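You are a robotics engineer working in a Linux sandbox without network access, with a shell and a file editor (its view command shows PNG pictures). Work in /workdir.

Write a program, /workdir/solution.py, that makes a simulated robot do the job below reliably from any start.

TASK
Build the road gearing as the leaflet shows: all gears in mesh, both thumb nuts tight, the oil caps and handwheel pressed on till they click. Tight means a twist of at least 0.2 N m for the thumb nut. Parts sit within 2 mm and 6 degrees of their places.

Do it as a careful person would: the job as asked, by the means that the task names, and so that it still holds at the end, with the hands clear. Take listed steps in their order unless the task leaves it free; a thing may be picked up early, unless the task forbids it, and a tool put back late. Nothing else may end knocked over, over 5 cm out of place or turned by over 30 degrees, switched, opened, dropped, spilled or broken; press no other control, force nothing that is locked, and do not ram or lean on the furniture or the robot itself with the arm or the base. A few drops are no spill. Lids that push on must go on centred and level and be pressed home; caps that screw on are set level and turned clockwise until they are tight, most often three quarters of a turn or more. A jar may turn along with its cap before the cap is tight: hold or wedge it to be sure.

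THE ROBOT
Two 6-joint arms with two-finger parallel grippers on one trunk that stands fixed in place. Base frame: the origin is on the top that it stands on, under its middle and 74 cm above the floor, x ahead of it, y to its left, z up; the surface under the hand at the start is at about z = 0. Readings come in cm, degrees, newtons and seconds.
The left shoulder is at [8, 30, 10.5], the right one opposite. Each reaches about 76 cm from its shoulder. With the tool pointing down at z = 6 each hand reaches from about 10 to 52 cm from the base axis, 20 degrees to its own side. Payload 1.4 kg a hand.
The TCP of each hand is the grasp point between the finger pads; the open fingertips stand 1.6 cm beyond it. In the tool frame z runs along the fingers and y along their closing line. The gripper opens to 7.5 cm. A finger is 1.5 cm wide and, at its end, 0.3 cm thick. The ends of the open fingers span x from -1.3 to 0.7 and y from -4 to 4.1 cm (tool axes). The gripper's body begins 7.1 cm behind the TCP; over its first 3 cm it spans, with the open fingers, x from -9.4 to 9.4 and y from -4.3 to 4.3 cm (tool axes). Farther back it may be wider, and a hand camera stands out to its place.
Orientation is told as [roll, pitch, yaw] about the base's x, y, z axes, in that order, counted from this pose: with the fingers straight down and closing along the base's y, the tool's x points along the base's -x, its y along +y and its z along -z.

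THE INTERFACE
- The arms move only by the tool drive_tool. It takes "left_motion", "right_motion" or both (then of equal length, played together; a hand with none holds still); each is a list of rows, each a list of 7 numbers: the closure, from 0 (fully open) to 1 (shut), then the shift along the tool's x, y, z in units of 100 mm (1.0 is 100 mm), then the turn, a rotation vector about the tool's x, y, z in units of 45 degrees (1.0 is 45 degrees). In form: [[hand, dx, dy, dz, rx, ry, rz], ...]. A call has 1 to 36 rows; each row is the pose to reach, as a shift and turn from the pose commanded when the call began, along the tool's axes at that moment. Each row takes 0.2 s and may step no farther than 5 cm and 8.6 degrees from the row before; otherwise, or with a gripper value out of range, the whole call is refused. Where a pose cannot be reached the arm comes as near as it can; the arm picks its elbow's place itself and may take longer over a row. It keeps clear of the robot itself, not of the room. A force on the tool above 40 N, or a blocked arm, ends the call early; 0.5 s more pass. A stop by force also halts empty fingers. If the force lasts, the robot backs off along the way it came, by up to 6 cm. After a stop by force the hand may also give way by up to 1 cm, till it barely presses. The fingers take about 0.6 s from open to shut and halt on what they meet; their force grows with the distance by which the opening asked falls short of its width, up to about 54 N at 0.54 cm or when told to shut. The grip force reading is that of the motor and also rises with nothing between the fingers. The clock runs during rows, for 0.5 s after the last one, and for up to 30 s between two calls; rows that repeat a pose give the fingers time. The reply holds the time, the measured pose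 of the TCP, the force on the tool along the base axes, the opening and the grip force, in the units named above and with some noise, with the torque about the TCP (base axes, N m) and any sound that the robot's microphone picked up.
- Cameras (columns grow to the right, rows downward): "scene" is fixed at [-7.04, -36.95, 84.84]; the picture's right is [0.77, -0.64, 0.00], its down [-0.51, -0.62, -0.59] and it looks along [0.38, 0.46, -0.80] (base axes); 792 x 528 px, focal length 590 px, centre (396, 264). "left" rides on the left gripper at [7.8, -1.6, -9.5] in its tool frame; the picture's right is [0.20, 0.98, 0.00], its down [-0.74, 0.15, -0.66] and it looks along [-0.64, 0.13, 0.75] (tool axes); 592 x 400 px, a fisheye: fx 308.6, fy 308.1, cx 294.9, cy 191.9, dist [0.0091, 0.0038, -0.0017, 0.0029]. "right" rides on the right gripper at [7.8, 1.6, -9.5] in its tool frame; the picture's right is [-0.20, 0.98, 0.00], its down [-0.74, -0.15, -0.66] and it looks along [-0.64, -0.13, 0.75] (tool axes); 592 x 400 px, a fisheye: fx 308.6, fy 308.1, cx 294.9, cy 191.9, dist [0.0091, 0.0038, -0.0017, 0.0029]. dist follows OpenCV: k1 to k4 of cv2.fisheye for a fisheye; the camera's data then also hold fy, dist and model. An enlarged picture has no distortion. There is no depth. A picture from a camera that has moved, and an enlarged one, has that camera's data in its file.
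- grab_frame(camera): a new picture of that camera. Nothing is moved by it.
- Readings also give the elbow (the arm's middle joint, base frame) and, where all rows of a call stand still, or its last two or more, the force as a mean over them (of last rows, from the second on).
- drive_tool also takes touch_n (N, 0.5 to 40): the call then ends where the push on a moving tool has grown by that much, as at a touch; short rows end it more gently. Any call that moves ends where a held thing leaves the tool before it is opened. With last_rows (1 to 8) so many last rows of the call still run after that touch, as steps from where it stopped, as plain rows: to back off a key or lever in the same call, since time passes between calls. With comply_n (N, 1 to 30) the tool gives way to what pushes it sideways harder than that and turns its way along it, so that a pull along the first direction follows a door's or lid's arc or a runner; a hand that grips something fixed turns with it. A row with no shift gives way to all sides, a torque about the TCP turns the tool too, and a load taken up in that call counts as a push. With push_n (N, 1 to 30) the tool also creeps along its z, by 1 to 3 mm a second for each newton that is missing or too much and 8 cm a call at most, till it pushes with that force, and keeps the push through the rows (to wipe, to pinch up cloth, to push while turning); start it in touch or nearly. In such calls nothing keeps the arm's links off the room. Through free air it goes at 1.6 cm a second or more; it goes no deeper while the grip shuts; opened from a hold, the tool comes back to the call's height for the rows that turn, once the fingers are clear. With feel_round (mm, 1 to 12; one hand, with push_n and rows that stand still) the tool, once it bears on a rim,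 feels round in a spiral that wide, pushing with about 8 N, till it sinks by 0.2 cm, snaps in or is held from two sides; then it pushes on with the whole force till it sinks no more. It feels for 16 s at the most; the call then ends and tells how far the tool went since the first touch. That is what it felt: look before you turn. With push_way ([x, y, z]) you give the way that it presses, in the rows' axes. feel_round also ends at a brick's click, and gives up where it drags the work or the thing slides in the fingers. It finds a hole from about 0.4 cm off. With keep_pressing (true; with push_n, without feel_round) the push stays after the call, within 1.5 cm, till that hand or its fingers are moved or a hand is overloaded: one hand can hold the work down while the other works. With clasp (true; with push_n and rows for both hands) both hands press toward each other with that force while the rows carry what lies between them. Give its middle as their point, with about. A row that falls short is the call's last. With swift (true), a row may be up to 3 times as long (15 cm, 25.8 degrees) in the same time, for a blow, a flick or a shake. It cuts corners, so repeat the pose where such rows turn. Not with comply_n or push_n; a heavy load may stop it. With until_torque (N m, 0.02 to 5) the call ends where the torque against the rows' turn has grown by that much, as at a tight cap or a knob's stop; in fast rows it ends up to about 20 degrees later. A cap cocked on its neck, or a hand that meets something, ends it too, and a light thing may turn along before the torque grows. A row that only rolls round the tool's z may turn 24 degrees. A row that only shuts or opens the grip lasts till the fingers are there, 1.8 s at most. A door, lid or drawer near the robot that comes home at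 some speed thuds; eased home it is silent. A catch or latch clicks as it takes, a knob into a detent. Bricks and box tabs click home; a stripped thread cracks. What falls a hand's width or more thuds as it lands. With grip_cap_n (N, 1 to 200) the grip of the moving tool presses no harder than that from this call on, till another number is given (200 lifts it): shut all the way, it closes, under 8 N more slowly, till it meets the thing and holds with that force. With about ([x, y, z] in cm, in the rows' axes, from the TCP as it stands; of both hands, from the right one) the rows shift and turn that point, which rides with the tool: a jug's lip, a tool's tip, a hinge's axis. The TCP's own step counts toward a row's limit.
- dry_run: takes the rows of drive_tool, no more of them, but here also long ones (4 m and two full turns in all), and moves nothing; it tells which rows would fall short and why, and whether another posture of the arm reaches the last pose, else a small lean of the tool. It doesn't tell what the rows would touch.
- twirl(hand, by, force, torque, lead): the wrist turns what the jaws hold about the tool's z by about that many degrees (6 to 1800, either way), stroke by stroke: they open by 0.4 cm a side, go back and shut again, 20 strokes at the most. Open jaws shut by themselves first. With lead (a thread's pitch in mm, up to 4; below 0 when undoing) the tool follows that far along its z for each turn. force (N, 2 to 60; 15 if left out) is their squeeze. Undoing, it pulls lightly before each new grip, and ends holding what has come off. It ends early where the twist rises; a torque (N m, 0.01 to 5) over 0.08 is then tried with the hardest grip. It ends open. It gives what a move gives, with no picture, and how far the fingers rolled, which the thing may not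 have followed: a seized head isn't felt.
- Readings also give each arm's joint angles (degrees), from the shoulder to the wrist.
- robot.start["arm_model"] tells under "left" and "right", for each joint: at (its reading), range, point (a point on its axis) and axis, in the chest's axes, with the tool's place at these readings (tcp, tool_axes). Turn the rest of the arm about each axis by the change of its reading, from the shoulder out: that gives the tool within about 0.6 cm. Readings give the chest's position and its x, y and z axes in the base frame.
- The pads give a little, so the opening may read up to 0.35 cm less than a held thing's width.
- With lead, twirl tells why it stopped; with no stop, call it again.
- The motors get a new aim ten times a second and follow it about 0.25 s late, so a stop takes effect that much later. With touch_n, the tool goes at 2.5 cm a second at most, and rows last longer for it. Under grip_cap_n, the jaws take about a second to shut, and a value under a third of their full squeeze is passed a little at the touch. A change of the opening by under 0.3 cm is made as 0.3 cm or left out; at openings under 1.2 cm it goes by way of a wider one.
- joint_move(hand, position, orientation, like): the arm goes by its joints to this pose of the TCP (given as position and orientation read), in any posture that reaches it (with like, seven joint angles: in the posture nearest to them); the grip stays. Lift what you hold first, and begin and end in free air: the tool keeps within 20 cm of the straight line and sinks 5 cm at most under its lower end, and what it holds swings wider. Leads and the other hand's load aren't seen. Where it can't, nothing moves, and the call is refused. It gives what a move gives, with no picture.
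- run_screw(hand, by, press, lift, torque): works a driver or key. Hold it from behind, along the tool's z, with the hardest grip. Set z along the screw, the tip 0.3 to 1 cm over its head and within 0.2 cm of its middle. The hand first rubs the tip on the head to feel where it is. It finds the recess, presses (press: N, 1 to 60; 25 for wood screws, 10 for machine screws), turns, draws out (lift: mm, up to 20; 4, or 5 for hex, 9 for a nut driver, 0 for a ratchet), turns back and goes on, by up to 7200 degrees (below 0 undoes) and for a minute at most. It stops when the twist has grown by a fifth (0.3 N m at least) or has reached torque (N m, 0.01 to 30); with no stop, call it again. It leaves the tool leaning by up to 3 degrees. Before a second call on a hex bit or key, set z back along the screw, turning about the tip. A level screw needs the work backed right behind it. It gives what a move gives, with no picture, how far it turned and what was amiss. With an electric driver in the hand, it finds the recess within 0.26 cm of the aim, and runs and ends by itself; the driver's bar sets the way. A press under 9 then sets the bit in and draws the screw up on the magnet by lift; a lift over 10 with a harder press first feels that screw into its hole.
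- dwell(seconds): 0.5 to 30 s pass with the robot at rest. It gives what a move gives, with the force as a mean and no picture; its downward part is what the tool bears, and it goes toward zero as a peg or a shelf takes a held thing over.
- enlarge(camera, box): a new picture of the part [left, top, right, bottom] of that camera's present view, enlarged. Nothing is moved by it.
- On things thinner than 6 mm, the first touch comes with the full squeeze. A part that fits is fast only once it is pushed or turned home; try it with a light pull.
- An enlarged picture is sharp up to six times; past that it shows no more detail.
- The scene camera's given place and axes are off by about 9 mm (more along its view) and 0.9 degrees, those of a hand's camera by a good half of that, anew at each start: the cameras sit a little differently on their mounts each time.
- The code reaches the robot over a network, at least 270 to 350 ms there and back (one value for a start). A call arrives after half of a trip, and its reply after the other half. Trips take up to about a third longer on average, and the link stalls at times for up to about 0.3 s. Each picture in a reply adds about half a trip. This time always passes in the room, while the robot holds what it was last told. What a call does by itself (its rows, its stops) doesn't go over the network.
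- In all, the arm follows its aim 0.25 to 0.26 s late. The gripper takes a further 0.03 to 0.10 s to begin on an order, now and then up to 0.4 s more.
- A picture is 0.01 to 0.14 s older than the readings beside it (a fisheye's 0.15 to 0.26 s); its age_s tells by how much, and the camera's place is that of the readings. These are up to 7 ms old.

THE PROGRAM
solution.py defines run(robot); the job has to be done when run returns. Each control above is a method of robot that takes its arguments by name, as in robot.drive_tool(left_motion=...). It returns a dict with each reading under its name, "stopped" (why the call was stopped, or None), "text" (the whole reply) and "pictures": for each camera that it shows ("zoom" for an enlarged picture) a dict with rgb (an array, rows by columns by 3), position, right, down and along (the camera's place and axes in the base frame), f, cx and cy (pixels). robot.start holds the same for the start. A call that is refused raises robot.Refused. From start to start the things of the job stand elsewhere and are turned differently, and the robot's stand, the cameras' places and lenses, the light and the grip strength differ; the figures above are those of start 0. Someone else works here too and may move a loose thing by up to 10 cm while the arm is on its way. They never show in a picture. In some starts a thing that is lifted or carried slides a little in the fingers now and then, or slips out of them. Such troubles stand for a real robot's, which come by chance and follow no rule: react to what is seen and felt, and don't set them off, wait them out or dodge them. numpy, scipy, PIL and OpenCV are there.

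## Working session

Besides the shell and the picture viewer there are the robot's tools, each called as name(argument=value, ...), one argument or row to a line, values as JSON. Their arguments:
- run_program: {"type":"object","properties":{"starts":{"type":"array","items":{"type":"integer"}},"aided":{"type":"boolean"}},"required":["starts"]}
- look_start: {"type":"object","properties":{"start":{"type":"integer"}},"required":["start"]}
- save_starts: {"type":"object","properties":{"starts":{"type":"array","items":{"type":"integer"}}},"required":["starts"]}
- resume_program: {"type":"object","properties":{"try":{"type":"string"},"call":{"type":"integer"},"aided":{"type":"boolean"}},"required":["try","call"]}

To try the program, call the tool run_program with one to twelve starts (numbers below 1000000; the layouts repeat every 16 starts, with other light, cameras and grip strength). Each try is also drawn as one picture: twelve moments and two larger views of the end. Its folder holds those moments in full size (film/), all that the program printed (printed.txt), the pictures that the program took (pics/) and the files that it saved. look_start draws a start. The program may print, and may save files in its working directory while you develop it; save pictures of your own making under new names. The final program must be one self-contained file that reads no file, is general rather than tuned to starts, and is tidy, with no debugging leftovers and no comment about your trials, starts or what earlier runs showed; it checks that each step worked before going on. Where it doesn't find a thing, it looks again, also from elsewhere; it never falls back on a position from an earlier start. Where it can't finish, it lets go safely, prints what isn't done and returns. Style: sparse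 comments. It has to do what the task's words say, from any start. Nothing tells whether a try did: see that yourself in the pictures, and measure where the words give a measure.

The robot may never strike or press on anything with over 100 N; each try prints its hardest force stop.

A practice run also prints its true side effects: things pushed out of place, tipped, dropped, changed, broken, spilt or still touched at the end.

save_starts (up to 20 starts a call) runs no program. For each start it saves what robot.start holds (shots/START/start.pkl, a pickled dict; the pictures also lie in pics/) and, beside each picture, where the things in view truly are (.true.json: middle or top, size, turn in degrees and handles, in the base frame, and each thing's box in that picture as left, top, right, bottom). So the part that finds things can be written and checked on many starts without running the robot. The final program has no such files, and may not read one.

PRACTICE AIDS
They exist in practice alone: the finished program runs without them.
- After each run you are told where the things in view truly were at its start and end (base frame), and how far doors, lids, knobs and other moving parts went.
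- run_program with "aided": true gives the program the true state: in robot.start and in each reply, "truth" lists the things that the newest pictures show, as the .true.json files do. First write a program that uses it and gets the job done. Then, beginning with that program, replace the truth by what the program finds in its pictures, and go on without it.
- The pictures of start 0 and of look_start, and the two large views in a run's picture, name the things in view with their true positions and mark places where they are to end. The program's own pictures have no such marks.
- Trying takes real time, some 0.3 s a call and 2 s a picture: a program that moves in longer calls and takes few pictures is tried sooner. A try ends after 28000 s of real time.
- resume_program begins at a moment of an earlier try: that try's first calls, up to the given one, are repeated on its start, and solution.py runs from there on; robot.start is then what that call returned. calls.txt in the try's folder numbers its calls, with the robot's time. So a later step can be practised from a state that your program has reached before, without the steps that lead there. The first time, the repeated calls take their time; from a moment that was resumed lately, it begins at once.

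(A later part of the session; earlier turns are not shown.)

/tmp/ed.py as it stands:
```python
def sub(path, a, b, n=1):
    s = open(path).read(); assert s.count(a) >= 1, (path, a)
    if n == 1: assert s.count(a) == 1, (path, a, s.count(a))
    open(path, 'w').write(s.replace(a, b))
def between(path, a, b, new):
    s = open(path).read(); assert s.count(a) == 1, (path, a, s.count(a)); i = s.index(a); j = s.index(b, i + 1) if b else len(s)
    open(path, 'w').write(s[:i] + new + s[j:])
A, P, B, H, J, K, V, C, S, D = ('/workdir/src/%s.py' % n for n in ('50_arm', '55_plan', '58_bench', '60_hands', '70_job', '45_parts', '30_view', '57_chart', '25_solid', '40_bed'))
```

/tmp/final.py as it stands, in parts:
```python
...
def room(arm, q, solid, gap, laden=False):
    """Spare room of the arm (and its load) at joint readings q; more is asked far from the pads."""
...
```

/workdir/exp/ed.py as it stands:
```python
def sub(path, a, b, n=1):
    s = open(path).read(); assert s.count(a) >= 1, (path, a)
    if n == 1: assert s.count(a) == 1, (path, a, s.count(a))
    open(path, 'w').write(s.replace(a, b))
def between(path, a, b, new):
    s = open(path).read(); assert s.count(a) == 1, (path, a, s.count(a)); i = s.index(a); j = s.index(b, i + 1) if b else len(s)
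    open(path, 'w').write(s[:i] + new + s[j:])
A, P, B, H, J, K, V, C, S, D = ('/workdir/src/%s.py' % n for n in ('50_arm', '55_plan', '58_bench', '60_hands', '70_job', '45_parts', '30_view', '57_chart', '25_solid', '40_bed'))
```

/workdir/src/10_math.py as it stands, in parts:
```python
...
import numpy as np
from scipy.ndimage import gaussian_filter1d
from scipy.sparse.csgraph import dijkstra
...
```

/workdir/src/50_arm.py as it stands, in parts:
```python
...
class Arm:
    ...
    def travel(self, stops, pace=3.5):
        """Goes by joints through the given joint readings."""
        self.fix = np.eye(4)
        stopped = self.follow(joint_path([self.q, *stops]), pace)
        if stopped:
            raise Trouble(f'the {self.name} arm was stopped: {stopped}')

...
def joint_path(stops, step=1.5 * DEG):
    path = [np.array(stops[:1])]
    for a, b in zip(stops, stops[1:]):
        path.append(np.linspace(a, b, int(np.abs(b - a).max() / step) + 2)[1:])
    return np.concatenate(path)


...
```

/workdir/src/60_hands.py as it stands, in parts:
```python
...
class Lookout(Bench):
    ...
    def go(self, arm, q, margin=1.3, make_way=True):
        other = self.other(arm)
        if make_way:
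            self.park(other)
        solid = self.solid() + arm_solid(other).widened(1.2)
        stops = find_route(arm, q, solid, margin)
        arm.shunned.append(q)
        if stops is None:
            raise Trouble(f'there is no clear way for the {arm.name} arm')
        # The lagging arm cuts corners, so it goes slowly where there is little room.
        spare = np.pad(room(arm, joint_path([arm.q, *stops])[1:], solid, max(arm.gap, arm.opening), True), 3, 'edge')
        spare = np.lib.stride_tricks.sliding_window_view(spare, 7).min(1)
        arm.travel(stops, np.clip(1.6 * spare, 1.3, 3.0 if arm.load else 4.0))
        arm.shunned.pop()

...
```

```bash
cd /workdir && ./py - <<'EOF'
from ed import *
sub('src/10_math.py',"import gaussian_filter1d","import gaussian_filter1d, minimum_filter1d")
sub(H,"""        spare = np.pad(room(arm, joint_path([arm.q, *stops])[1:], solid, max(arm.gap, arm.opening), True), 3, 'edge')
        spare = np.lib.stride_tricks.sliding_window_view(spare, 7).min(1)
        arm.travel(stops, np.clip(1.6 * spare, 1.3, 3.0 if arm.load else 4.0))
""","""        spare = room(arm, joint_path([arm.q, *stops])[1:], solid, max(arm.gap, arm.opening), True)
        arm.travel(stops, np.clip(1.6 * minimum_filter1d(spare, 7), 1.3, 3.0 if arm.load else 4.0))
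""")
EOF
grep -n "arm.travel\|\.go(" src/60_hands.py | head -3; ./mk exp/full.py && timeout 500 ./py exp/t1.py 0 6 9 15 | grep "END\|Trying\|Error"; ./final
```

```text
14:            self.go(arm, self.stance(arm), make_way=False)
27:        arm.travel(stops, np.clip(1.6 * minimum_filter1d(spare, 7), 1.3, 3.0 if arm.load else 4.0))
39:            arm.travel([stances[np.argsort(hidden + 0.003 * np.arange(len(stances)))[rank]]])
END ALL DONE t 1381.2 calls 602
END ALL DONE t 1570.1 calls 665
END ALL DONE t 1458.6 calls 620
END ALL DONE t 1459.1 calls 625
once: ['__add__', 'run']
undefined: set() lines 3015 widest 132
```

```bash
cd /workdir && cp -r src bak/src_r && cp solution.py bak/final_r.py && md5sum solution.py
```

```text
6c87ff3a93eddd1e923ccca87355f9dc  solution.py
```

run_program(
  starts=[274,275,276,277,279,282,284,286,287,289,294,299],
)

```text
start 274: the program ran to its end; ended at 2142 s after 1030 calls; force stops 0; side effects: none; picture: runs/046_start274/film.png
truly, at the start (base frame, cm): stub axle middle [34.5, -11.8, 3.7], turned -90.0 degrees; stub axle middle [34.5, -16.0, 3.7], turned -90.0 degrees; stub axle middle [34.5, -20.2, 3.7], turned -90.0 degrees; pinion shaft middle [24.5, -27.8, 4.1], turned -153.0 degrees; short spacer middle [43.7, 9.4, 0.5], turned -33.0 degrees; tall spacer middle [44.9, 21.2, 1.0], turned 1.0 degrees; double gear middle [20.4, 38.0, 1.6], turned 101.0 degrees; double gear middle [30.7, 48.0, 1.6], turned 86.0 degrees; final drive gear middle [33.0, 32.1, 1.1], turned -102.0 degrees; bearing bridge middle [36.5, 9.4, 1.9], turned -90.0 degrees; pillar middle [28.5, -12.5, 4.6], turned -90.0 degrees; pillar middle [28.5, -19.5, 4.6], turned -90.0 degrees; thumb nut middle [13.1, 7.4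, 0.7], turned -59.0 degrees; oil cap middle [34.4, -28.8, 0.9], turned 65.0 degrees; oil cap middle [49.6, -14.2, 0.9], turned 4.0 degrees; oil cap middle [16.7, -23.0, 0.9], turned -40.0 degrees
truly, at the end (base frame, cm): pinion shaft middle [25.5, 17.7, 6.2], turned -149.0 degrees; double gear middle [25.5, 12.6, 5.2], turned 77.0 degrees; double gear middle [25.5, 7.4, 6.2], turned 44.0 degrees; final drive gear middle [25.5, 2.3, 6.7], turned -70.0 degrees; bearing bridge middle [25.5, 9.4, 8.5], turned -90.0 degrees; pillar middle [25.6, 22.0, 5.2], turned -30.0 degrees; pillar middle [25.5, -3.2, 5.2], turned -14.0 degrees; thumb nut middle [25.5, 22.0, 9.3], turned 94.0 degrees; thumb nut middle [25.5, -3.2, 9.3], turned 159.0 degrees; oil cap middle [25.5, 12.6, 9.7], turned -49.0 degrees; oil cap middle [25.5, 7.5, 9.7], turned -41.0 degrees; oil cap middle [25.5, 2.3, 9.7], turned -168.0 degrees; handwheel middle [25.5, 17.7, 10.1], turned -95.0 degrees; flywheel middle [26.5, 63.6, 6.1], turned 90.0 degrees; end cap middle [39.5, 64.8, 4.4], turned 90.0 degrees; spoke middle [22.6, -60.0, 1.8], turned -90.0 degrees
Trying again, as the oil cap is not where it was.
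Trying again, as the oil cap is not where it was.

start 275: the program ran to its end; ended at 1899 s after 918 calls; force stops 1, the hardest at 40 N; side effects: none; picture: runs/046_start275/film.png
truly, at the start (base frame, cm): stub axle middle [34.5, -11.8, 3.7], turned -90.0 degrees; stub axle middle [34.5, -16.0, 3.7], turned -90.0 degrees; stub axle middle [34.5, -20.2, 3.7], turned -90.0 degrees; pinion shaft middle [43.9, 9.8, 4.1], turned 146.0 degrees; short spacer middle [8.8, 11.2, 0.5], turned 35.0 degrees; tall spacer middle [24.3, 30.1, 1.0], turned 127.0 degrees; double gear middle [14.5, 39.1, 1.6], turned 175.0 degrees; double gear middle [41.4, 34.1, 1.6], turned -156.0 degrees; final drive gear middle [15.8, 21.0, 1.1], turned -41.0 degrees; bearing bridge middle [36.5, 9.4, 1.9], turned -90.0 degrees; pillar middle [28.5, -12.5, 4.6], turned -90.0 degrees; pillar middle [28.5, -19.5, 4.6], turned -90.0 degrees; thumb nut middle [49.7, -20.5, 0.7], turned 109.0 degrees; thumb nut middle [12.0, -1.6, 0.7], turned 132.0 degrees; oil cap middle [46.5, -2.4, 0.9], turned 166.0 degrees; oil cap middle [34.7, -28.8, 0.9], turned 101.0 degrees
truly, at the end (base frame, cm): pinion shaft middle [25.5, 17.7, 6.2], turned 138.0 degrees; double gear middle [25.5, 7.5, 6.2], turned 30.0 degrees; double gear middle [25.5, 12.6, 5.2], turned 84.0 degrees; final drive gear middle [25.6, 2.4, 6.7], turned -89.0 degrees; bearing bridge middle [25.5, 9.4, 8.5], turned -90.0 degrees; pillar middle [25.6, 22.0, 5.2], turned -30.0 degrees; pillar middle [25.6, -3.2, 5.2], turned -15.0 degrees; thumb nut middle [25.5, -3.2, 9.3], turned 174.0 degrees; thumb nut middle [25.5, 22.0, 9.3], turned -159.0 degrees; oil cap middle [25.5, 2.3, 9.7], turned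 168.0 degrees; oil cap middle [25.5, 12.6, 9.7], turned -47.0 degrees; oil cap middle [25.5, 7.4, 9.7], turned -12.0 degrees; handwheel middle [25.5, 17.7, 10.1], turned 35.0 degrees; flywheel middle [26.5, 63.6, 6.1], turned 90.0 degrees; end cap middle [39.5, 64.8, 4.4], turned 90.0 degrees; spoke middle [22.6, -60.0, 1.8], turned -90.0 degrees
Trying again, as the handwheel is not where it was.

start 276: the program ran to its end; ended at 2018 s after 931 calls; force stops 0; side effects: none; picture: runs/046_start276/film.png
truly, at the start (base frame, cm): stub axle middle [34.5, -21.8, 3.7], turned -90.0 degrees; stub axle middle [34.5, -26.0, 3.7], turned -90.0 degrees; stub axle middle [34.5, -30.2, 3.7], turned -90.0 degrees; pinion shaft middle [48.5, -37.0, 4.1], turned 177.0 degrees; short spacer middle [42.1, 11.5, 0.5], turned 158.0 degrees; tall spacer middle [23.6, -18.5, 1.0], turned -4.0 degrees; double gear middle [11.8, 16.5, 1.6], turned 51.0 degrees; double gear middle [33.7, 22.7, 1.6], turned 109.0 degrees; final drive gear middle [44.4, 19.5, 1.1], turned -100.0 degrees; bearing bridge middle [36.5, -0.6, 1.9], turned -90.0 degrees; pillar middle [28.5, -22.5, 4.6], turned -90.0 degrees; pillar middle [28.5, -29.5, 4.6], turned -90.0 degrees; thumb nut middle [13.2, -1.5, 0.7], turned -68.0 degrees; thumb nut middle [15.1, -22.1, 0.7], turned -16.0 degrees; oil cap middle [34.0, -17.1, 0.9], turned 3.0 degrees; oil cap middle [13.3, -29.6, 0.9], turned -10.0 degrees
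truly, at the end (base frame, cm): double gear middle [25.6, -2.6, 6.2], turned -115.0 degrees; double gear middle [25.5, 2.6, 5.2], turned 90.0 degrees; final drive gear middle [25.5, -7.6, 6.7], turned -107.0 degrees; bearing bridge middle [25.5, -0.6, 8.5], turned -90.0 degrees; pillar middle [25.5, -13.2, 5.2], turned 61.0 degrees; thumb nut middle [25.5, 12.0, 9.3], turned 69.0 degrees; thumb nut middle [25.5, -13.2, 9.3], turned -41.0 degrees; oil cap middle [25.5, -7.7, 9.7], turned -16.0 degrees; oil cap middle [25.5, -2.6, 9.7], turned 101.0 degrees; handwheel middle [25.5, 7.7, 10.1], turned 72.0 degrees; flywheel middle [26.5, 53.6, 6.1], turned 90.0 degrees; spoke middle [22.6, -70.0, 1.8], turned -90.0 degrees; spoke middle [19.0, -70.0, 1.8], turned -90.0 degrees; spoke middle [15.4, -70.0, 1.8], turned -90.0 degrees; spoke middle [11.8, -70.0, 1.8], turned -90.0 degrees; spoke middle [8.2, -70.0, 1.8], turned -90.0 degrees
Trying again, as the stub axle slipped out of the fingers.
Trying again, as the thumb nut slipped out of the fingers.

start 277: the program ran to its end; ended at 2049 s after 983 calls; force stops 0; side effects: none; picture: runs/046_start277/film.png
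truly, at the start (base frame, cm): stub axle middle [34.5, -16.8, 3.7], turned -90.0 degrees; stub axle middle [34.5, -21.0, 3.7], turned -90.0 degrees; stub axle middle [34.5, -25.2, 3.7], turned -90.0 degrees; pinion shaft middle [22.7, -32.9, 4.1], turned 169.0 degrees; short spacer middle [44.9, -8.4, 0.5], turned 18.0 degrees; tall spacer middle [21.9, 25.6, 1.0], turned 52.0 degrees; double gear middle [30.5, 29.3, 1.6], turned 104.0 degrees; double gear middle [43.9, 14.5, 1.6], turned -77.0 degrees; final drive gear middle [46.3, 31.9, 1.1], turned 24.0 degrees; bearing bridge middle [36.5, 4.4, 1.9], turned -90.0 degrees; pillar middle [28.5, -17.5, 4.6], turned -90.0 degrees; pillar middle [28.5, -24.5, 4.6], turned -90.0 degrees; thumb nut middle [43.4, -39.2, 0.7], turned 67.0 degrees; thumb nut middle [5.3, -10.5, 0.7], turned 90.0 degrees; oil cap middle [18.4, 11.1, 0.9], turned -3.0 degrees; oil cap middle [15.8, -13.0, 0.9], turned 92.0 degrees
truly, at the end (base frame, cm): pinion shaft middle [25.5, 12.7, 6.2], turned -169.0 degrees; double gear middle [25.4, 2.4, 6.2], turned -2.0 degrees; double gear middle [25.4, 7.6, 5.2], turned -174.0 degrees; final drive gear middle [25.5, -2.6, 6.7], turned -50.0 degrees; bearing bridge middle [25.5, 4.4, 8.5], turned -90.0 degrees; pillar middle [25.5, 17.0, 5.2], turned -106.0 degrees; pillar middle [25.5, -8.2, 5.2], turned -30.0 degrees; thumb nut middle [25.5, -8.2, 9.3], turned -82.0 degrees; thumb nut middle [25.5, 17.0, 9.3], turned -175.0 degrees; oil cap middle [25.5, 7.5, 9.7], turned -140.0 degrees; oil cap middle [25.5, 2.4, 9.7], turned -34.0 degrees; oil cap middle [25.5, -2.7, 9.7], turned -125.0 degrees; handwheel middle [25.5, 12.7, 10.1], turned -85.0 degrees; flywheel middle [26.5, 58.6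, 6.1], turned 90.0 degrees; spoke middle [22.6, -65.0, 1.8], turned -90.0 degrees; spoke middle [19.0, -65.0, 1.8], turned -90.0 degrees
Trying again, as the oil cap slipped out of the fingers.
Trying again, as the oil cap slipped out of the fingers.

start 279: the program ran to its end; ended at 2030 s after 993 calls; force stops 0; side effects: none; picture: runs/046_start279/film.png
truly, at the start (base frame, cm): stub axle middle [34.5, -11.8, 3.7], turned -90.0 degrees; stub axle middle [34.5, -16.0, 3.7], turned -90.0 degrees; stub axle middle [34.5, -20.2, 3.7], turned -90.0 degrees; pinion shaft middle [20.7, -29.1, 4.1], turned 114.0 degrees; short spacer middle [45.1, -1.6, 0.5], turned -45.0 degrees; tall spacer middle [27.4, 28.4, 1.0], turned 154.0 degrees; double gear middle [20.5, 40.9, 1.6], turned -89.0 degrees; double gear middle [31.3, 38.7, 1.6], turned -123.0 degrees; final drive gear middle [44.9, 30.2, 1.1], turned -80.0 degrees; bearing bridge middle [36.5, 9.4, 1.9], turned -90.0 degrees; pillar middle [28.5, -12.5, 4.6], turned -90.0 degrees; pillar middle [28.5, -19.5, 4.6], turned -90.0 degrees; thumb nut middle [46.1, 13.8, 0.7], turned 121.0 degrees; thumb nut middle [40.5, -0.7, 0.7], turned 80.0 degrees; oil cap middle [43.6, 7.2, 0.9], turned -26.0 degrees; oil cap middle [42.9, 0.0, 0.8], turned -24.0 degrees
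truly, at the end (base frame, cm): pinion shaft middle [25.5, 17.7, 6.2], turned -134.0 degrees; double gear middle [25.5, 7.5, 6.2], turned 161.0 degrees; double gear middle [25.5, 12.6, 5.2], turned -135.0 degrees; final drive gear middle [25.5, 2.3, 6.7], turned -159.0 degrees; bearing bridge middle [25.5, 9.4, 8.5], turned -90.0 degrees; pillar middle [25.5, 22.0, 5.2], turned -30.0 degrees; pillar middle [25.5, -3.2, 5.2], turned 60.0 degrees; thumb nut middle [25.5, 22.0, 9.3], turned 125.0 degrees; thumb nut middle [25.5, -3.2, 9.3], turned 112.0 degrees; oil cap middle [25.5, 7.4, 9.7], turned -148.0 degrees; oil cap middle [25.5, 12.6, 9.7], turned -139.0 degrees; oil cap middle [25.5, 2.3, 9.7], turned 146.0 degrees; handwheel middle [25.5, 17.7, 10.1], turned 35.0 degrees; flywheel middle [26.5, 63.6, 6.1], turned 90.0 degrees; spoke middle [22.6, -60.0, 1.8], turned -90.0 degrees; end cap middle [39.5, 64.8, 4.4], turned 90.0 degrees
The handwheel is in its place and has twice taken the full push, but no click was heard.

start 282: the program ran to its end; ended at 1969 s after 891 calls; force stops 0; side effects: none; picture: runs/046_start282/film.png
truly, at the start (base frame, cm): stub axle middle [34.5, -11.8, 3.7], turned -90.0 degrees; stub axle middle [34.5, -16.0, 3.7], turned -90.0 degrees; stub axle middle [34.5, -20.2, 3.7], turned -90.0 degrees; pinion shaft middle [11.3, 5.8, 4.1], turned -82.0 degrees; short spacer middle [42.9, 7.8, 0.5], turned 126.0 degrees; tall spacer middle [38.4, -8.1, 1.0], turned -52.0 degrees; double gear middle [34.3, 37.8, 1.6], turned 131.0 degrees; double gear middle [10.2, 15.2, 1.6], turned 111.0 degrees; final drive gear middle [44.2, 26.1, 1.1], turned -83.0 degrees; bearing bridge middle [44.9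, 6.1, 1.2], turned -96.0 degrees; pillar middle [28.5, -12.5, 4.6], turned -90.0 degrees; pillar middle [28.5, -19.5, 4.6], turned -90.0 degrees; thumb nut middle [17.0, -3.3, 0.7], turned -110.0 degrees; thumb nut middle [54.2, -17.7, 0.7], turned -78.0 degrees; oil cap middle [13.2, -17.4, 0.9], turned 102.0 degrees; oil cap middle [34.1, -7.0, 0.9], turned -79.0 degrees
truly, at the end (base frame, cm): pinion shaft middle [25.5, 17.7, 6.2], turned -89.0 degrees; double gear middle [25.5, 12.5, 5.2], turned 1.0 degrees; double gear middle [25.5, 7.5, 6.2], turned -14.0 degrees; final drive gear middle [25.5, 2.3, 6.7], turned 122.0 degrees; bearing bridge middle [25.5, 9.4, 8.5], turned -90.0 degrees; pillar middle [25.5, -3.2, 5.2], turned 60.0 degrees; thumb nut middle [25.5, 22.0, 9.3], turned 86.0 degrees; thumb nut middle [25.5, -3.2, 9.3], turned -141.0 degrees; oil cap middle [25.5, 7.5, 9.7], turned -80.0 degrees; oil cap middle [25.5, 12.6, 9.7], turned 11.0 degrees; oil cap middle [25.5, 2.4, 9.7], turned 57.0 degrees; handwheel middle [25.5, 17.7, 10.1], turned 15.0 degrees; flywheel middle [26.5, 63.6, 6.1], turned 90.0 degrees; spoke middle [22.6, -60.0, 1.8], turned -90.0 degrees; end cap middle [39.5, 64.8, 4.4], turned 90.0 degrees; spoke middle [19.0, -60.0, 1.8], turned -90.0 degrees

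start 284: the program ran to its end; ended at 1802 s after 852 calls; force stops 0; side effects: none; picture: runs/046_start284/film.png
truly, at the start (base frame, cm): stub axle middle [34.5, -11.8, 3.7], turned -90.0 degrees; stub axle middle [34.5, -16.0, 3.7], turned -90.0 degrees; stub axle middle [34.5, -20.2, 3.7], turned -90.0 degrees; pinion shaft middle [34.3, -28.8, 4.1], turned 60.0 degrees; short spacer middle [31.7, 28.8, 0.5], turned 62.0 degrees; tall spacer middle [35.4, 38.6, 1.0], turned 11.0 degrees; double gear middle [20.1, 34.1, 1.6], turned -162.0 degrees; double gear middle [7.4, 13.8, 1.6], turned -140.0 degrees; final drive gear middle [41.7, 27.9, 1.1], turned 126.0 degrees; bearing bridge middle [41.0, 5.3, 0.7], turned 91.0 degrees; pillar middle [28.5, -12.5, 4.6], turned -90.0 degrees; pillar middle [28.5, -19.5, 4.6], turned -90.0 degrees; thumb nut middle [53.8, -16.2, 0.7], turned -89.0 degrees; thumb nut middle [10.4, -6.3, 0.7], turned -70.0 degrees; oil cap middle [40.5, -25.4, 0.9], turned 39.0 degrees; oil cap middle [49.8, -16.7, 0.9], turned -100.0 degrees
truly, at the end (base frame, cm): pinion shaft middle [25.5, 17.7, 6.2], turned -146.0 degrees; double gear middle [25.5, 12.6, 5.2], turned 38.0 degrees; double gear middle [25.6, 7.5, 6.2], turned 99.0 degrees; final drive gear middle [25.6, 2.3, 6.7], turned 22.0 degrees; bearing bridge middle [25.5, 9.4, 8.5], turned -90.0 degrees; pillar middle [25.6, 22.0, 5.2], turned -30.0 degrees; pillar middle [25.5, -3.2, 5.2], turned 60.0 degrees; thumb nut middle [25.5, -3.2, 9.3], turned -24.0 degrees; thumb nut middle [25.5, 22.0, 9.3], turned 30.0 degrees; oil cap middle [25.5, 12.6, 9.7], turned -45.0 degrees; oil cap middle [25.5, 2.3, 9.7], turned 10.0 degrees;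 oil cap middle [25.5, 7.5, 9.7], turned -80.0 degrees; handwheel middle [25.5, 17.7, 10.1], turned -31.0 degrees; flywheel middle [26.5, 63.6, 6.1], turned 90.0 degrees; spoke middle [22.6, -60.0, 1.8], turned -90.0 degrees; end cap middle [39.5, 64.8, 4.4], turned 90.0 degrees

start 286: the program ran to its end; ended at 2035 s after 978 calls; force stops 0; side effects: none; picture: runs/046_start286/film.png
truly, at the start (base frame, cm): stub axle middle [34.5, -21.8, 3.7], turned -90.0 degrees; stub axle middle [34.5, -26.0, 3.7], turned -90.0 degrees; stub axle middle [34.5, -30.2, 3.7], turned -90.0 degrees; pinion shaft middle [11.9, -3.2, 1.3], turned 76.0 degrees; short spacer middle [28.9, -18.7, 0.5], turned -123.0 degrees; tall spacer middle [43.4, -16.2, 1.0], turned -41.0 degrees; double gear middle [24.0, 25.0, 1.6], turned 39.0 degrees; double gear middle [14.5, 8.3, 1.6], turned 19.0 degrees; final drive gear middle [43.9, 9.6, 1.1], turned -92.0 degrees; bearing bridge middle [36.5, -0.6, 1.9], turned -90.0 degrees; pillar middle [28.5, -22.5, 4.6], turned -90.0 degrees; pillar middle [28.5, -29.5, 4.6], turned -90.0 degrees; thumb nut middle [43.7, 25.8, 0.7], turned 177.0 degrees; thumb nut middle [57.0, -24.7, 0.7], turned 164.0 degrees; oil cap middle [30.4, -37.6, 0.9], turned 157.0 degrees; oil cap middle [18.4, -32.3, 0.9], turned 13.0 degrees
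truly, at the end (base frame, cm): pinion shaft middle [25.5, 7.7, 6.2], turned -132.0 degrees; double gear middle [25.5, 2.6, 5.2], turned 33.0 degrees; double gear middle [25.6, -2.5, 6.2], turned -39.0 degrees; final drive gear middle [25.5, -7.7, 6.7], turned -125.0 degrees; bearing bridge middle [25.5, -0.6, 8.5], turned -90.0 degrees; pillar middle [25.5, -13.2, 5.2], turned -15.0 degrees; pillar middle [25.5, 12.0, 5.2], turned 60.0 degrees; thumb nut middle [25.5, 12.0, 9.3], turned -121.0 degrees; thumb nut middle [25.5, -13.2, 9.3], turned -82.0 degrees; oil cap middle [25.5, -2.5, 9.7], turned 59.0 degrees; oil cap middle [25.5, -7.6, 9.7], turned 78.0 degrees; oil cap middle [25.5, 2.6, 9.7], turned 9.0 degrees; handwheel middle [25.5, 7.7, 10.1], turned 42.0 degrees; flywheel middle [26.5, 53.6, 6.1], turned 90.0 degrees; end cap middle [39.5, 54.8, 4.4], turned 90.0 degrees; spoke middle [22.6, -70.0, 1.8], turned -90.0 degrees
Trying again, as the oil cap is not where it was.

start 287: the program ran to its end; ended at 113 s after 47 calls; force stops 0; side effects: none; picture: runs/046_start287/film.png
truly, at the start (base frame, cm): stub axle middle [34.5, -21.8, 3.7], turned -90.0 degrees; stub axle middle [34.5, -26.0, 3.7], turned -90.0 degrees; stub axle middle [34.5, -30.2, 3.7], turned -90.0 degrees; pinion shaft middle [30.6, -19.8, 3.0], turned -44.0 degrees; short spacer middle [42.4, 17.5, 0.5], turned 134.0 degrees; tall spacer middle [43.8, 2.7, 1.0], turned -146.0 degrees; double gear middle [2.5, 10.9, 1.6], turned 85.0 degrees; double gear middle [32.7, 24.5, 1.6], turned 157.0 degrees; final drive gear middle [43.5, 32.9, 1.1], turned 3.0 degrees; bearing bridge middle [33.6, 1.9, 1.4], turned 96.0 degrees; pillar middle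 [28.5, -22.5, 4.6], turned -90.0 degrees; pillar middle [28.5, -29.5, 4.6], turned -90.0 degrees; thumb nut middle [44.6, -12.1, 0.7], turned 76.0 degrees; thumb nut middle [4.3, -15.9, 0.7], turned 92.0 degrees; oil cap middle [16.3, -6.1, 0.9], turned 63.0 degrees; oil cap middle [13.9, -9.7, 0.9], turned -167.0 degrees
truly, at the end (base frame, cm): stub axle middle [34.5, -21.8, 3.7], turned -90.0 degrees; stub axle middle [34.5, -26.0, 3.7], turned -90.0 degrees; stub axle middle [34.5, -30.2, 3.7], turned -90.0 degrees; pinion shaft middle [30.6, -19.8, 3.0], turned -44.0 degrees; short spacer middle [42.4, 17.5, 0.5], turned 134.0 degrees; tall spacer middle [43.8, 2.7, 1.0], turned -146.0 degrees; double gear middle [2.5, 10.9, 1.6], turned 85.0 degrees; double gear middle [32.7, 24.5, 1.6], turned 157.0 degrees; final drive gear middle [43.5, 32.9, 1.1], turned 3.0 degrees; bearing bridge middle [33.6, 1.9, 1.4], turned 96.0 degrees; pillar middle [28.5, -22.5, 4.6], turned -90.0 degrees; pillar middle [28.5, -29.5, 4.6], turned -90.0 degrees; thumb nut middle [44.6, -12.1, 0.7], turned 76.0 degrees; thumb nut middle [4.3, -15.9, 0.7], turned 92.0 degrees; oil cap middle [16.3, -6.1, 0.9], turned 63.0 degrees; oil cap middle [13.9, -9.7, 0.9], turned -167.0 degrees
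Stopped, as the left hand could not make out the bed. Not done: pinion shaft, stub axle, stub axle, stub axle, short spacer, tall spacer, double gear, double gear, final drive gear, pillar, pillar, bearing bridge, thumb nut, thumb nut, handwheel, oil cap, oil cap, oil cap

start 289: the program ran to its end; ended at 2065 s after 968 calls; force stops 0; side effects: none; picture: runs/046_start289/film.png
truly, at the start (base frame, cm): stub axle middle [34.5, -11.8, 3.7], turned -90.0 degrees; stub axle middle [34.5, -16.0, 3.7], turned -90.0 degrees; stub axle middle [34.5, -20.2, 3.7], turned -90.0 degrees; pinion shaft middle [9.2, -17.7, 4.1], turned 61.0 degrees; short spacer middle [10.3, 16.6, 0.5], turned 14.0 degrees; tall spacer middle [34.5, 46.7, 1.0], turned 71.0 degrees; double gear middle [30.4, 31.7, 1.6], turned -109.0 degrees; double gear middle [17.6, 33.1, 1.6], turned 12.0 degrees; final drive gear middle [42.7, 26.0, 1.1], turned -103.0 degrees; bearing bridge middle [39.9, 6.4, 1.5], turned -108.0 degrees; pillar middle [28.5, -12.5, 4.6], turned -90.0 degrees; pillar middle [28.5, -19.5, 4.6], turned -90.0 degrees; thumb nut middle [43.1, 7.0, 0.7], turned -92.0 degrees; thumb nut middle [39.4, -27.6, 0.7], turned 155.0 degrees; oil cap middle [24.7, -29.8, 0.9], turned -40.0 degrees; oil cap middle [30.9, -28.5, 0.9], turned -169.0 degrees
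truly, at the end (base frame, cm): pinion shaft middle [25.5, 17.7, 6.2], turned -126.0 degrees; double gear middle [25.5, 12.5, 5.2], turned -126.0 degrees; double gear middle [25.5, 7.4, 6.2], turned 157.0 degrees; final drive gear middle [25.5, 2.3, 6.7], turned -118.0 degrees; bearing bridge middle [25.5, 9.4, 8.5], turned -90.0 degrees; pillar middle [25.5, 22.0, 5.2], turned -30.0 degrees; pillar middle [25.5, -3.2, 5.2], turned 61.0 degrees; thumb nut middle [25.5, 22.0, 9.3], turned 27.0 degrees; thumb nut middle [25.5, -3.2, 9.3], turned -84.0 degrees; oil cap middle [25.5, 12.5, 9.7], turned -41.0 degrees; oil cap middle [25.5, 7.4, 9.7], turned -51.0 degrees; oil cap middle [25.5, 2.3, 9.7], turned 34.0 degrees; handwheel middle [25.5, 17.7, 10.1], turned -116.0 degrees; flywheel middle [26.5, 63.6, 6.1], turned 90.0 degrees; end cap middle [39.5, 64.8, 4.4], turned 90.0 degrees; spoke middle [22.6, -60.0, 1.8], turned -90.0 degrees
Trying again, as the fingers missed the bearing bridge.
Trying again, as the oil cap is not where it was.

start 294: the program ran to its end; ended at 2382 s after 1083 calls; force stops 0; side effects: none; picture: runs/046_start294/film.png
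truly, at the start (base frame, cm): stub axle middle [34.5, -21.8, 3.7], turned -90.0 degrees; stub axle middle [34.5, -26.0, 3.7], turned -90.0 degrees; stub axle middle [34.5, -30.2, 3.7], turned -90.0 degrees; pinion shaft middle [11.6, -14.7, 1.3], turned 71.0 degrees; short spacer middle [43.5, 4.1, 0.5], turned -10.0 degrees; tall spacer middle [15.7, -10.2, 1.0], turned -113.0 degrees; double gear middle [20.1, 29.1, 1.6], turned 71.0 degrees; double gear middle [30.8, 33.4, 1.6], turned -10.0 degrees; final drive gear middle [42.4, 24.6, 1.1], turned -100.0 degrees; bearing bridge middle [34.5, 4.3, 1.6], turned 81.0 degrees; pillar middle [28.5, -22.5, 4.6], turned -90.0 degrees; pillar middle [28.5, -29.5, 4.6], turned -90.0 degrees; thumb nut middle [7.1, 7.0, 0.7], turned 60.0 degrees; thumb nut middle [45.9, -6.0, 0.7], turned -87.0 degrees; oil cap middle [34.9, -17.5, 0.9], turned -152.0 degrees; oil cap middle [53.5, -24.6, 0.9], turned -14.0 degrees
truly, at the end (base frame, cm): pinion shaft middle [25.5, 7.7, 6.2], turned 124.0 degrees; double gear middle [25.5, -2.5, 6.2], turned 74.0 degrees; double gear middle [25.5, 2.6, 5.2], turned -53.0 degrees; final drive gear middle [25.5, -7.7, 6.7], turned -135.0 degrees; bearing bridge middle [25.5, -0.6, 8.5], turned -90.0 degrees; pillar middle [25.5, -13.2, 5.2], turned 61.0 degrees; pillar middle [25.5, 12.0, 5.2], turned 60.0 degrees; thumb nut middle [25.5, -13.2, 9.3], turned -133.0 degrees; oil cap middle [25.5, -2.5, 9.7], turned -6.0 degrees; oil cap middle [11.5, 23.0, 0.9], turned 6.0 degrees; flywheel middle [26.5, 53.6, 6.1], turned 90.0 degrees; end cap middle [39.5, 54.8, 4.4], turned 90.0 degrees; spoke middle [22.6, -70.0, 1.8], turned -90.0 degrees; spoke middle [19.0, -70.0, 1.8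], turned -90.0 degrees; spoke middle [15.4, -70.0, 1.8], turned -90.0 degrees; spoke middle [11.8, -70.0, 1.8], turned -90.0 degrees
Trying again, as the short spacer is not where it was.
Trying again, as the tall spacer slipped out of the fingers.
Trying again, as the oil cap is not where it was.
Trying again, as the oil cap is not where it was.
Trying again, as the left arm is at its limit.
Trying again, as the oil cap slipped out of the fingers.
Trying again, as the left arm was stopped: out of reach.
Trying again, as the left arm was stopped: out of reach.
Trying again, as there is no way to take the oil cap.
Trying again, as there is no way to take the oil cap.
Trying again, as there is no way to take the oil cap.
Trying again, as there is no way to take the oil cap.
Trying again, as there is no way to take the oil cap.
Trying again, as there is no way to take the oil cap.
Trying again, as there is no way to take the oil cap.
Trying again, as there is no way to take the oil cap.
Trying again, as there is no way to take the oil cap.
Stopped, as there is no way to take the oil cap. Not done: oil cap

start 299: the program ran to its end; ended at 2439 s after 1121 calls; force stops 0; side effects: none; picture: runs/046_start299/film.png
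truly, at the start (base frame, cm): stub axle middle [34.5, -21.8, 3.7], turned -90.0 degrees; stub axle middle [34.5, -26.0, 3.7], turned -90.0 degrees; stub axle middle [34.5, -30.2, 3.7], turned -90.0 degrees; pinion shaft middle [6.9, -9.7, 1.4], turned -165.0 degrees; short spacer middle [36.3, 19.2, 0.5], turned 66.0 degrees; tall spacer middle [41.0, 7.4, 1.0], turned -87.0 degrees; double gear middle [4.6, 12.9, 1.6], turned -138.0 degrees; double gear middle [42.1, 30.9, 1.6], turned 50.0 degrees; final drive gear middle [11.1, -4.8, 1.1], turned 121.0 degrees; bearing bridge middle [34.6, -3.4, 1.5], turned 96.0 degrees; pillar middle [28.5, -22.5, 4.6], turned -90.0 degrees; pillar middle [28.5, -29.5, 4.6], turned -90.0 degrees; thumb nut middle [15.7, -19.3, 0.7], turned 106.0 degrees; thumb nut middle [9.8, -13.5, 0.7], turned 106.0 degrees; oil cap middle [14.0, -32.7, 0.9], turned 132.0 degrees; oil cap middle [47.9, -23.7, 0.9], turned -91.0 degrees
truly, at the end (base frame, cm): pinion shaft middle [25.5, 7.7, 6.2], turned 148.0 degrees; double gear middle [25.5, -2.6, 6.2], turned -90.0 degrees; double gear middle [25.5, 2.6, 5.2], turned 0.0 degrees; final drive gear middle [25.5, -7.7, 6.7], turned 52.0 degrees; bearing bridge middle [25.5, -0.6, 8.5], turned -90.0 degrees; pillar middle [25.5, -13.1, 5.2], turned 61.0 degrees; thumb nut middle [25.5, -13.2, 9.3], turned -97.0 degrees; thumb nut middle [25.5, 12.0, 9.3], turned 173.0 degrees; oil cap middle [25.5, -7.7, 9.7], turned 30.0 degrees; oil cap middle [25.5, -2.6, 9.7], turned 30.0 degrees; oil cap middle [25.5, 2.5, 9.7], turned -56.0 degrees; handwheel middle [25.5, 7.7, 10.1], turned -26.0 degrees; flywheel middle [26.5, 53.6, 6.1], turned 90.0 degrees; end cap middle [39.5, 54.8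, 4.4], turned 90.0 degrees; spoke middle [22.6, -70.0, 1.8], turned -90.0 degrees; spoke middle [19.0, -70.0, 1.8], turned -90.0 degrees
Trying again, as the left arm is at its limit.
Trying again, as the bearing bridge slipped out of the fingers.
Trying again, as the bearing bridge slipped out of the fingers.
Trying again, as the bearing bridge slipped out of the fingers.
Trying again, as the bearing bridge is not in its place.
```

View /workdir/runs/046_start287/film.png

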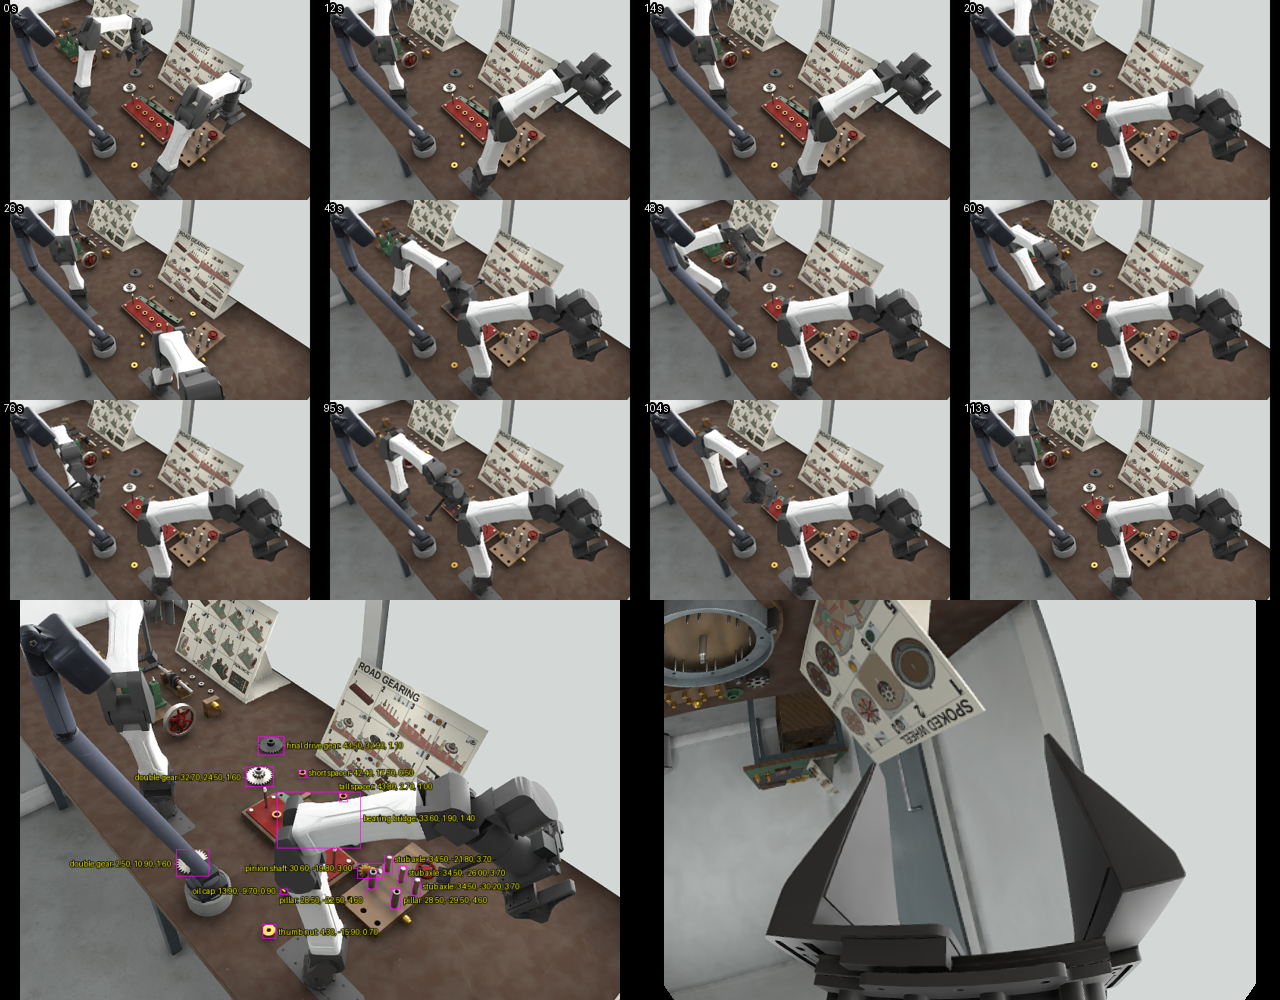

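```bash
cd /workdir; cat runs/046_start287/calls.txt | awk '{printf "%s:%s ", $1, substr($4,1,4)}'; echo; ls runs/046_start287/pics | grep png | tr '\n' ' '; sed -n 1,88p src/58_bench.py
```

```text
1:driv 2:driv 3:driv 4:driv 5:grab 6:enla 7:grab 8:grab 9:enla 10:driv 11:driv 12:driv 13:driv 14:grab 15:driv 16:driv 17:driv 18:grab 19:driv 20:grab 21:driv 22:grab 23:driv 24:grab 25:driv 26:driv 27:grab 28:driv 29:grab 30:driv 31:grab 32:driv 33:grab 34:driv 35:grab 36:driv 37:grab 38:driv 39:grab 40:driv 41:grab 42:driv 43:grab 44:driv 45:grab 46:driv 47:driv 
000_left.png 000_right.png 000_scene.png 006_scene.png 007_zoom.png 008_scene.png 009_scene.png 010_zoom.png 017_scene.png 022_left.png 025_left.png 028_left.png 031_left.png 035_left.png 038_left.png 040_left.png 043_left.png 045_left.png 048_left.png 050_left.png 053_left.png 055_left.png 058_left.png # ---------------------------------------------------------------- what lies on the bench

BED_MARKS = Solid([drum(1.19, 2.6, 3.6, 0, y) for y in BUSH_Y] + [drum(0.4, 2.6, STUD_TOP, 0, y) for y in STUD_Y]
                  + [drum(0.6, 2.6, 3.0, x, y) for x, y, _ in BOLTS])
BED = Solid([slab([0, 0, 0.95], [5.4, 15.8, 0.95]), slab([0, 0, 1.3], [*PLATE[:2], 1.3])]) + BED_MARKS
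TABLE = Solid([slab([0, 0, -10], [200, 200, 10])])
REST = Solid([slab([0, 0, 0.15], [0.75, 10, 0.15])] + [slab([0, y, 0.6], [2, 0.7, 0.6]) for y in (-10.2, 10.2)])
LEAN = pose(spin(EY, 30 * DEG))
LEAFLET = (Solid([slab([0.5, 0, 15.2], [0.5, 21, 15.2])]).at(LEAN)
           + Solid([slab([x, 0, (x - 1.5) * 0.86], [1.5, 21.3, (x - 1.5) * 0.86]) for x in np.arange(4.5, 18, 3)]))
LEAFLET_BERTH = Solid([slab([0.5, 0, 18], [0.5, 23, 14.5])]).at(pose(spin(EY, 26 * DEG))) + Solid([slab([16, 0, 13], [6, 23, 13])])


def sheet_at(z, half):
    return Solid([slab([0, 0, z], [*half[:2], 0])])


def find_bed(view, middle, half, turns):
    """The bed's pose, roughly, where a view puts it."""
    chart = Chart(view, [*middle[:2], PLATE[2]], half, 0.5)
    area, T = chart.scan([(sheet_at(PLATE[2], PLATE), 2 * ramp(redness(chart.rgb), 0.2, 0.1) - 1)], turns)
    return T if area > 40 else None


def lies(kind, T):
    return kind is BRIDGE or abs(T[2, 2]) < 0.9


def upside_down(kind, T):
    return T[2, 2] < -0.5 and not kind.two_ended


def on_its_back(kind, T):
    """Whether a gear lies so that its hub is out of the fingers' reach."""
    return kind in (DOUBLE, FINAL) and T[2, 2] < 0.3


def is_long(kind, T):
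    """Whether a lying part is long enough to rest on other things with one end."""
    return kind.extent > 3 and lies(kind, T)


def long_axes(kind, T):
    """Level axes with x along a lying part."""
    return spin(EZ, heading(T[:3, 1 if kind is BRIDGE else 2])) if lies(kind, T) else np.eye(3)


def reversed_pose(kind, T):
    return turned(T, apply(T, kind.middle), EZ, np.pi)


def touch_down(kind, T, way, solid):
    """Slides a part along a rising way, and tips a long one, to the lowest pose in which it rests on the solid."""
    steps, solid, best = np.arange(-3, 4, 0.05)[:, None] * way / way[2], solid.widened(-0.35), (np.inf, T)
    for drop in np.arange(-1.0, 1.01, 0.2) if is_long(kind, T) else [0.0]:
        S = turned(T, apply(T, kind.middle), long_axes(kind, T)[:, 1], drop / kind.extent)
        clear = solid.distance(apply(S, kind.skin) + steps[:, None], 0.5).min(1) > -0.02
        if clear.any():
            best = min(best, (steps[clear.argmax(), 2] + 0.1 * abs(drop), shifted(S, steps[clear.argmax()])), key=lambda b: b[0])
    return best[1]


def tipped(kind, tilt):
    """Poses round the origin in which a part touches the table with its axis at that tilt, in degrees."""
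    T = pose(spin(EY, tilt * DEG)) @ pose(p=-kind.middle)
    T = shifted(T, -apply(T, kind.skin)[:, 2].min() * EZ)
    return yaws(10 if kind.height > 4 else 20, 180 if kind.two_ended and tilt == 90 else 360) @ T


@functools.cache
def postures(kind):
    """Sets of poses, round the origin, in which a part is commonly found."""
    if kind is BRIDGE:
        return [yaws(3) @ pose(p=[0, -kind.middle[1], 0.6])]
    tilts = (101.7, 70) if kind is PINION else () if kind in (DOUBLE, FINAL, WHEEL, NUT) else (90,)
    return [np.eye(4)[None]] + [tipped(kind, tilt) for tilt in tilts]


class Bench:
    """What is known of the table: the furniture, the parts, and where it was seen to be bare."""

    def __init__(self, robot):
        self.robot, self.arms = robot, [Arm(robot, 'left'), Arm(robot, 'right')]
        self.parts, self.furniture, self.marks = [], BED, BED_MARKS
        self.decks = [(PLATE[2], sheet_at(PLATE[2], PLATE))]
        self.scene = self.block = self.rest = self.cells = self.bare = self.charted = None
        self.fence, self.berth, self.refuted, self.oddities, self.lost = Solid([]), Solid([]), [], [], None
        self.last_seen, self.homes, self.combed, self.glimpses = {}, {}, {}, []
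```

```bash
cd /workdir && ./py - <<'EOF'
import cv2,glob,numpy as np
fs=sorted(glob.glob('runs/046_start287/pics/0[2-9]*_left.png'))[:12]
ims=[cv2.resize(cv2.imread(f),None,fx=.72,fy=.72,interpolation=cv2.INTER_AREA) for f in fs]
cv2.imwrite('v/a.png',np.vstack([np.hstack(ims[i:i+3]) for i in range(0,12,3)]))
EOF
cat src/40_bed.py; grep -n -A32 "def find_station" src/58_bench.py; grep -n -A6 "def redness" src/*.py
```

```text
# ---------------------------------------------------------------- the bed

PLATE = np.array([4.585, 14.95, 2.6])
BUSH_Y = 0.495 + 5.1 * np.array([1.5, 0.5, -0.5, -1.5])
BUSH_TOP = PLATE[2] + 0.99
STUD_Y, STUD_TOP = (12.46, -12.66), 9.54
BOLTS = grid([-3.587, 3.587], [-13.95, 13.95], [PLATE[2] + 0.39])


def redness(c):
    return (c[..., 0] - c[..., 1]) / (c.sum(-1) + 30)


def bed_contour(view, fine=True):
    def contour(T):
        X, N = [], []
        for normal, n in ((EX, 70), (-EX, 70), (EY, 26), (-EY, 26)):
            along = np.abs(normal[[1, 0, 2]])
            X.append((normal + EZ + np.linspace(-0.96, 0.96, n)[:, None] * along) * PLATE)
            N.append(np.tile(normal, (n, 1)))
        rim = sum(map(len, X))
        if fine:
            for centres, r, n in ((grid([0], BUSH_Y, [BUSH_TOP]), 1.185, 28), (BOLTS, 0.528, 18)):
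                X += [c + r * ring(around(n)) for c in centres]
                N += [ring(around(n))] * len(centres)
        X, N = np.concatenate(X), np.concatenate(N)
        c = Contour(X, np.cross(EZ, N))
        M = inv(view.T) @ T
        uv, n = image_normals(view, M, c)
        side = ((view.pixels(apply(M, X - 0.45 * EZ)) - uv) * n).sum(1)
        plate = np.arange(len(X)) < rim
        mix = np.where(plate[:, None], np.where((side[:, None] > 0) & fine, EX, EX - 1.3 * EY), EY)
        keep = ~plate | (side < 0.2) | (side > 1.5) | (not fine)
        plate = plate[keep]

        def check(v, found, normal, seen):
            inner, outer = v.sample(found - 2.5 * normal), v.sample(found + 2.5 * normal)
            return np.where(plate[seen], (redness(inner) > 0.15) & (redness(v.sample(found - 6 * normal)) > 0.15)
                            & (outer[:, 0] > 1.05 * outer[:, 2]), redness(outer) > 0.1)
        return Contour(X[keep], c.D[keep], mix[keep], check)
    return contour


def sight_bed(view, cov, reaches, T=np.eye(4), rough=8):
    """The view's true pose by the bed plate, which seems to be near T; cov is of a twist in the camera's frame."""
    start, coarse = view.T, [r for r in reaches if r > rough]
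    T = refine(view, T, start, cov, bed_contour(view, False), coarse).T
    fit = refine(view, T, start, cov, bed_contour(view), reaches[len(coarse):], prior=np.eye(4), noise=0.7)
    fit.T = inv(fit.T) @ start
    return fit


144:    def find_station(self):
145-        """Finds the bed, and by it where the robot and the scene camera stand in the world. False if too little of it shows."""
146-        self.scene = self.scene_view()
147-        self.scene.T, self.scene.hidden[:] = self.scene.read, 0
148-        rough = find_bed(self.scene, [30, 0], 45, yaws(5))
149-        if rough is None:
150-            return False
151-        view, fits = self.scene_view(apply(rough, grid([-6, 6], [-17, 17], [PLATE[2]]))), []
152-        view.hidden[:] = 0
153-        for turn in yaws(180, 360):
154-            view.T = inv(rough @ turn) @ self.scene.read
155-            J = np.stack([untwist(inv(view.T) @ twist(1e-4 * d) @ view.T) / 1e-4 for d in np.diag([1, 1, 0, 0, 0, 3 * DEG])], 1)
156-            fits.append(sight_bed(view, np.diag([1, 1, 1.5, DEG, DEG, DEG]) ** 2 + J @ J.T,
157-                                  [30, 20, 16, 12, 9, 7, 4, 2.5, 2], rough=16))
158-        other, fit = sorted(fits, key=lambda f: f.count)
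159-        log('station', [f.support for f in fits], fit.T[:3, 3] - other.T[:3, 3] * [-1, -1, 1])
160-        # Taken the wrong way round, the bed matches all but its bushes.
161-        both_match = norm(fit.T[:3, 3] - other.T[:3, 3] * [-1, -1, 1]) < 5
162-        if fit.support < (np.clip(1.25 * other.support, 0.55, 0.74) if both_match else 0.74):
163-            return False
164-        self.scene.T = fit.T
165-        bed = self.scene.read @ inv(self.scene.T)
166-        for arm in self.arms:
167-            arm.station = inv(pose(spin(EZ, heading(bed[:3, 0])), bed[:3, 3] * [1, 1, 0]))
168-        return True
169-
170-    def chart(self, view, middle=(0, 0, 0), half=64, step=0.25):
171-        """A chart of what a view shows beside the known things."""
172-        chart = Chart(view, middle, half, step)
173-        covered = chart.stamp(self.furniture, 0.35)
174-        chart.seen &= ~chart.stamp(self.things() + self.marks, 0.25) & self.in_range(chart.P)
175-        chart.sort_colours(~covered)
176-        chart.open = chart.seen & ~covered
src/40_bed.py:10:def redness(c):
src/40_bed.py-11-    return (c[..., 0] - c[..., 1]) / (c.sum(-1) + 30)
src/40_bed.py-12-
src/40_bed.py-13-
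src/40_bed.py-14-def bed_contour(view, fine=True):
src/40_bed.py-15-    def contour(T):
src/40_bed.py-16-        X, N = [], []
```

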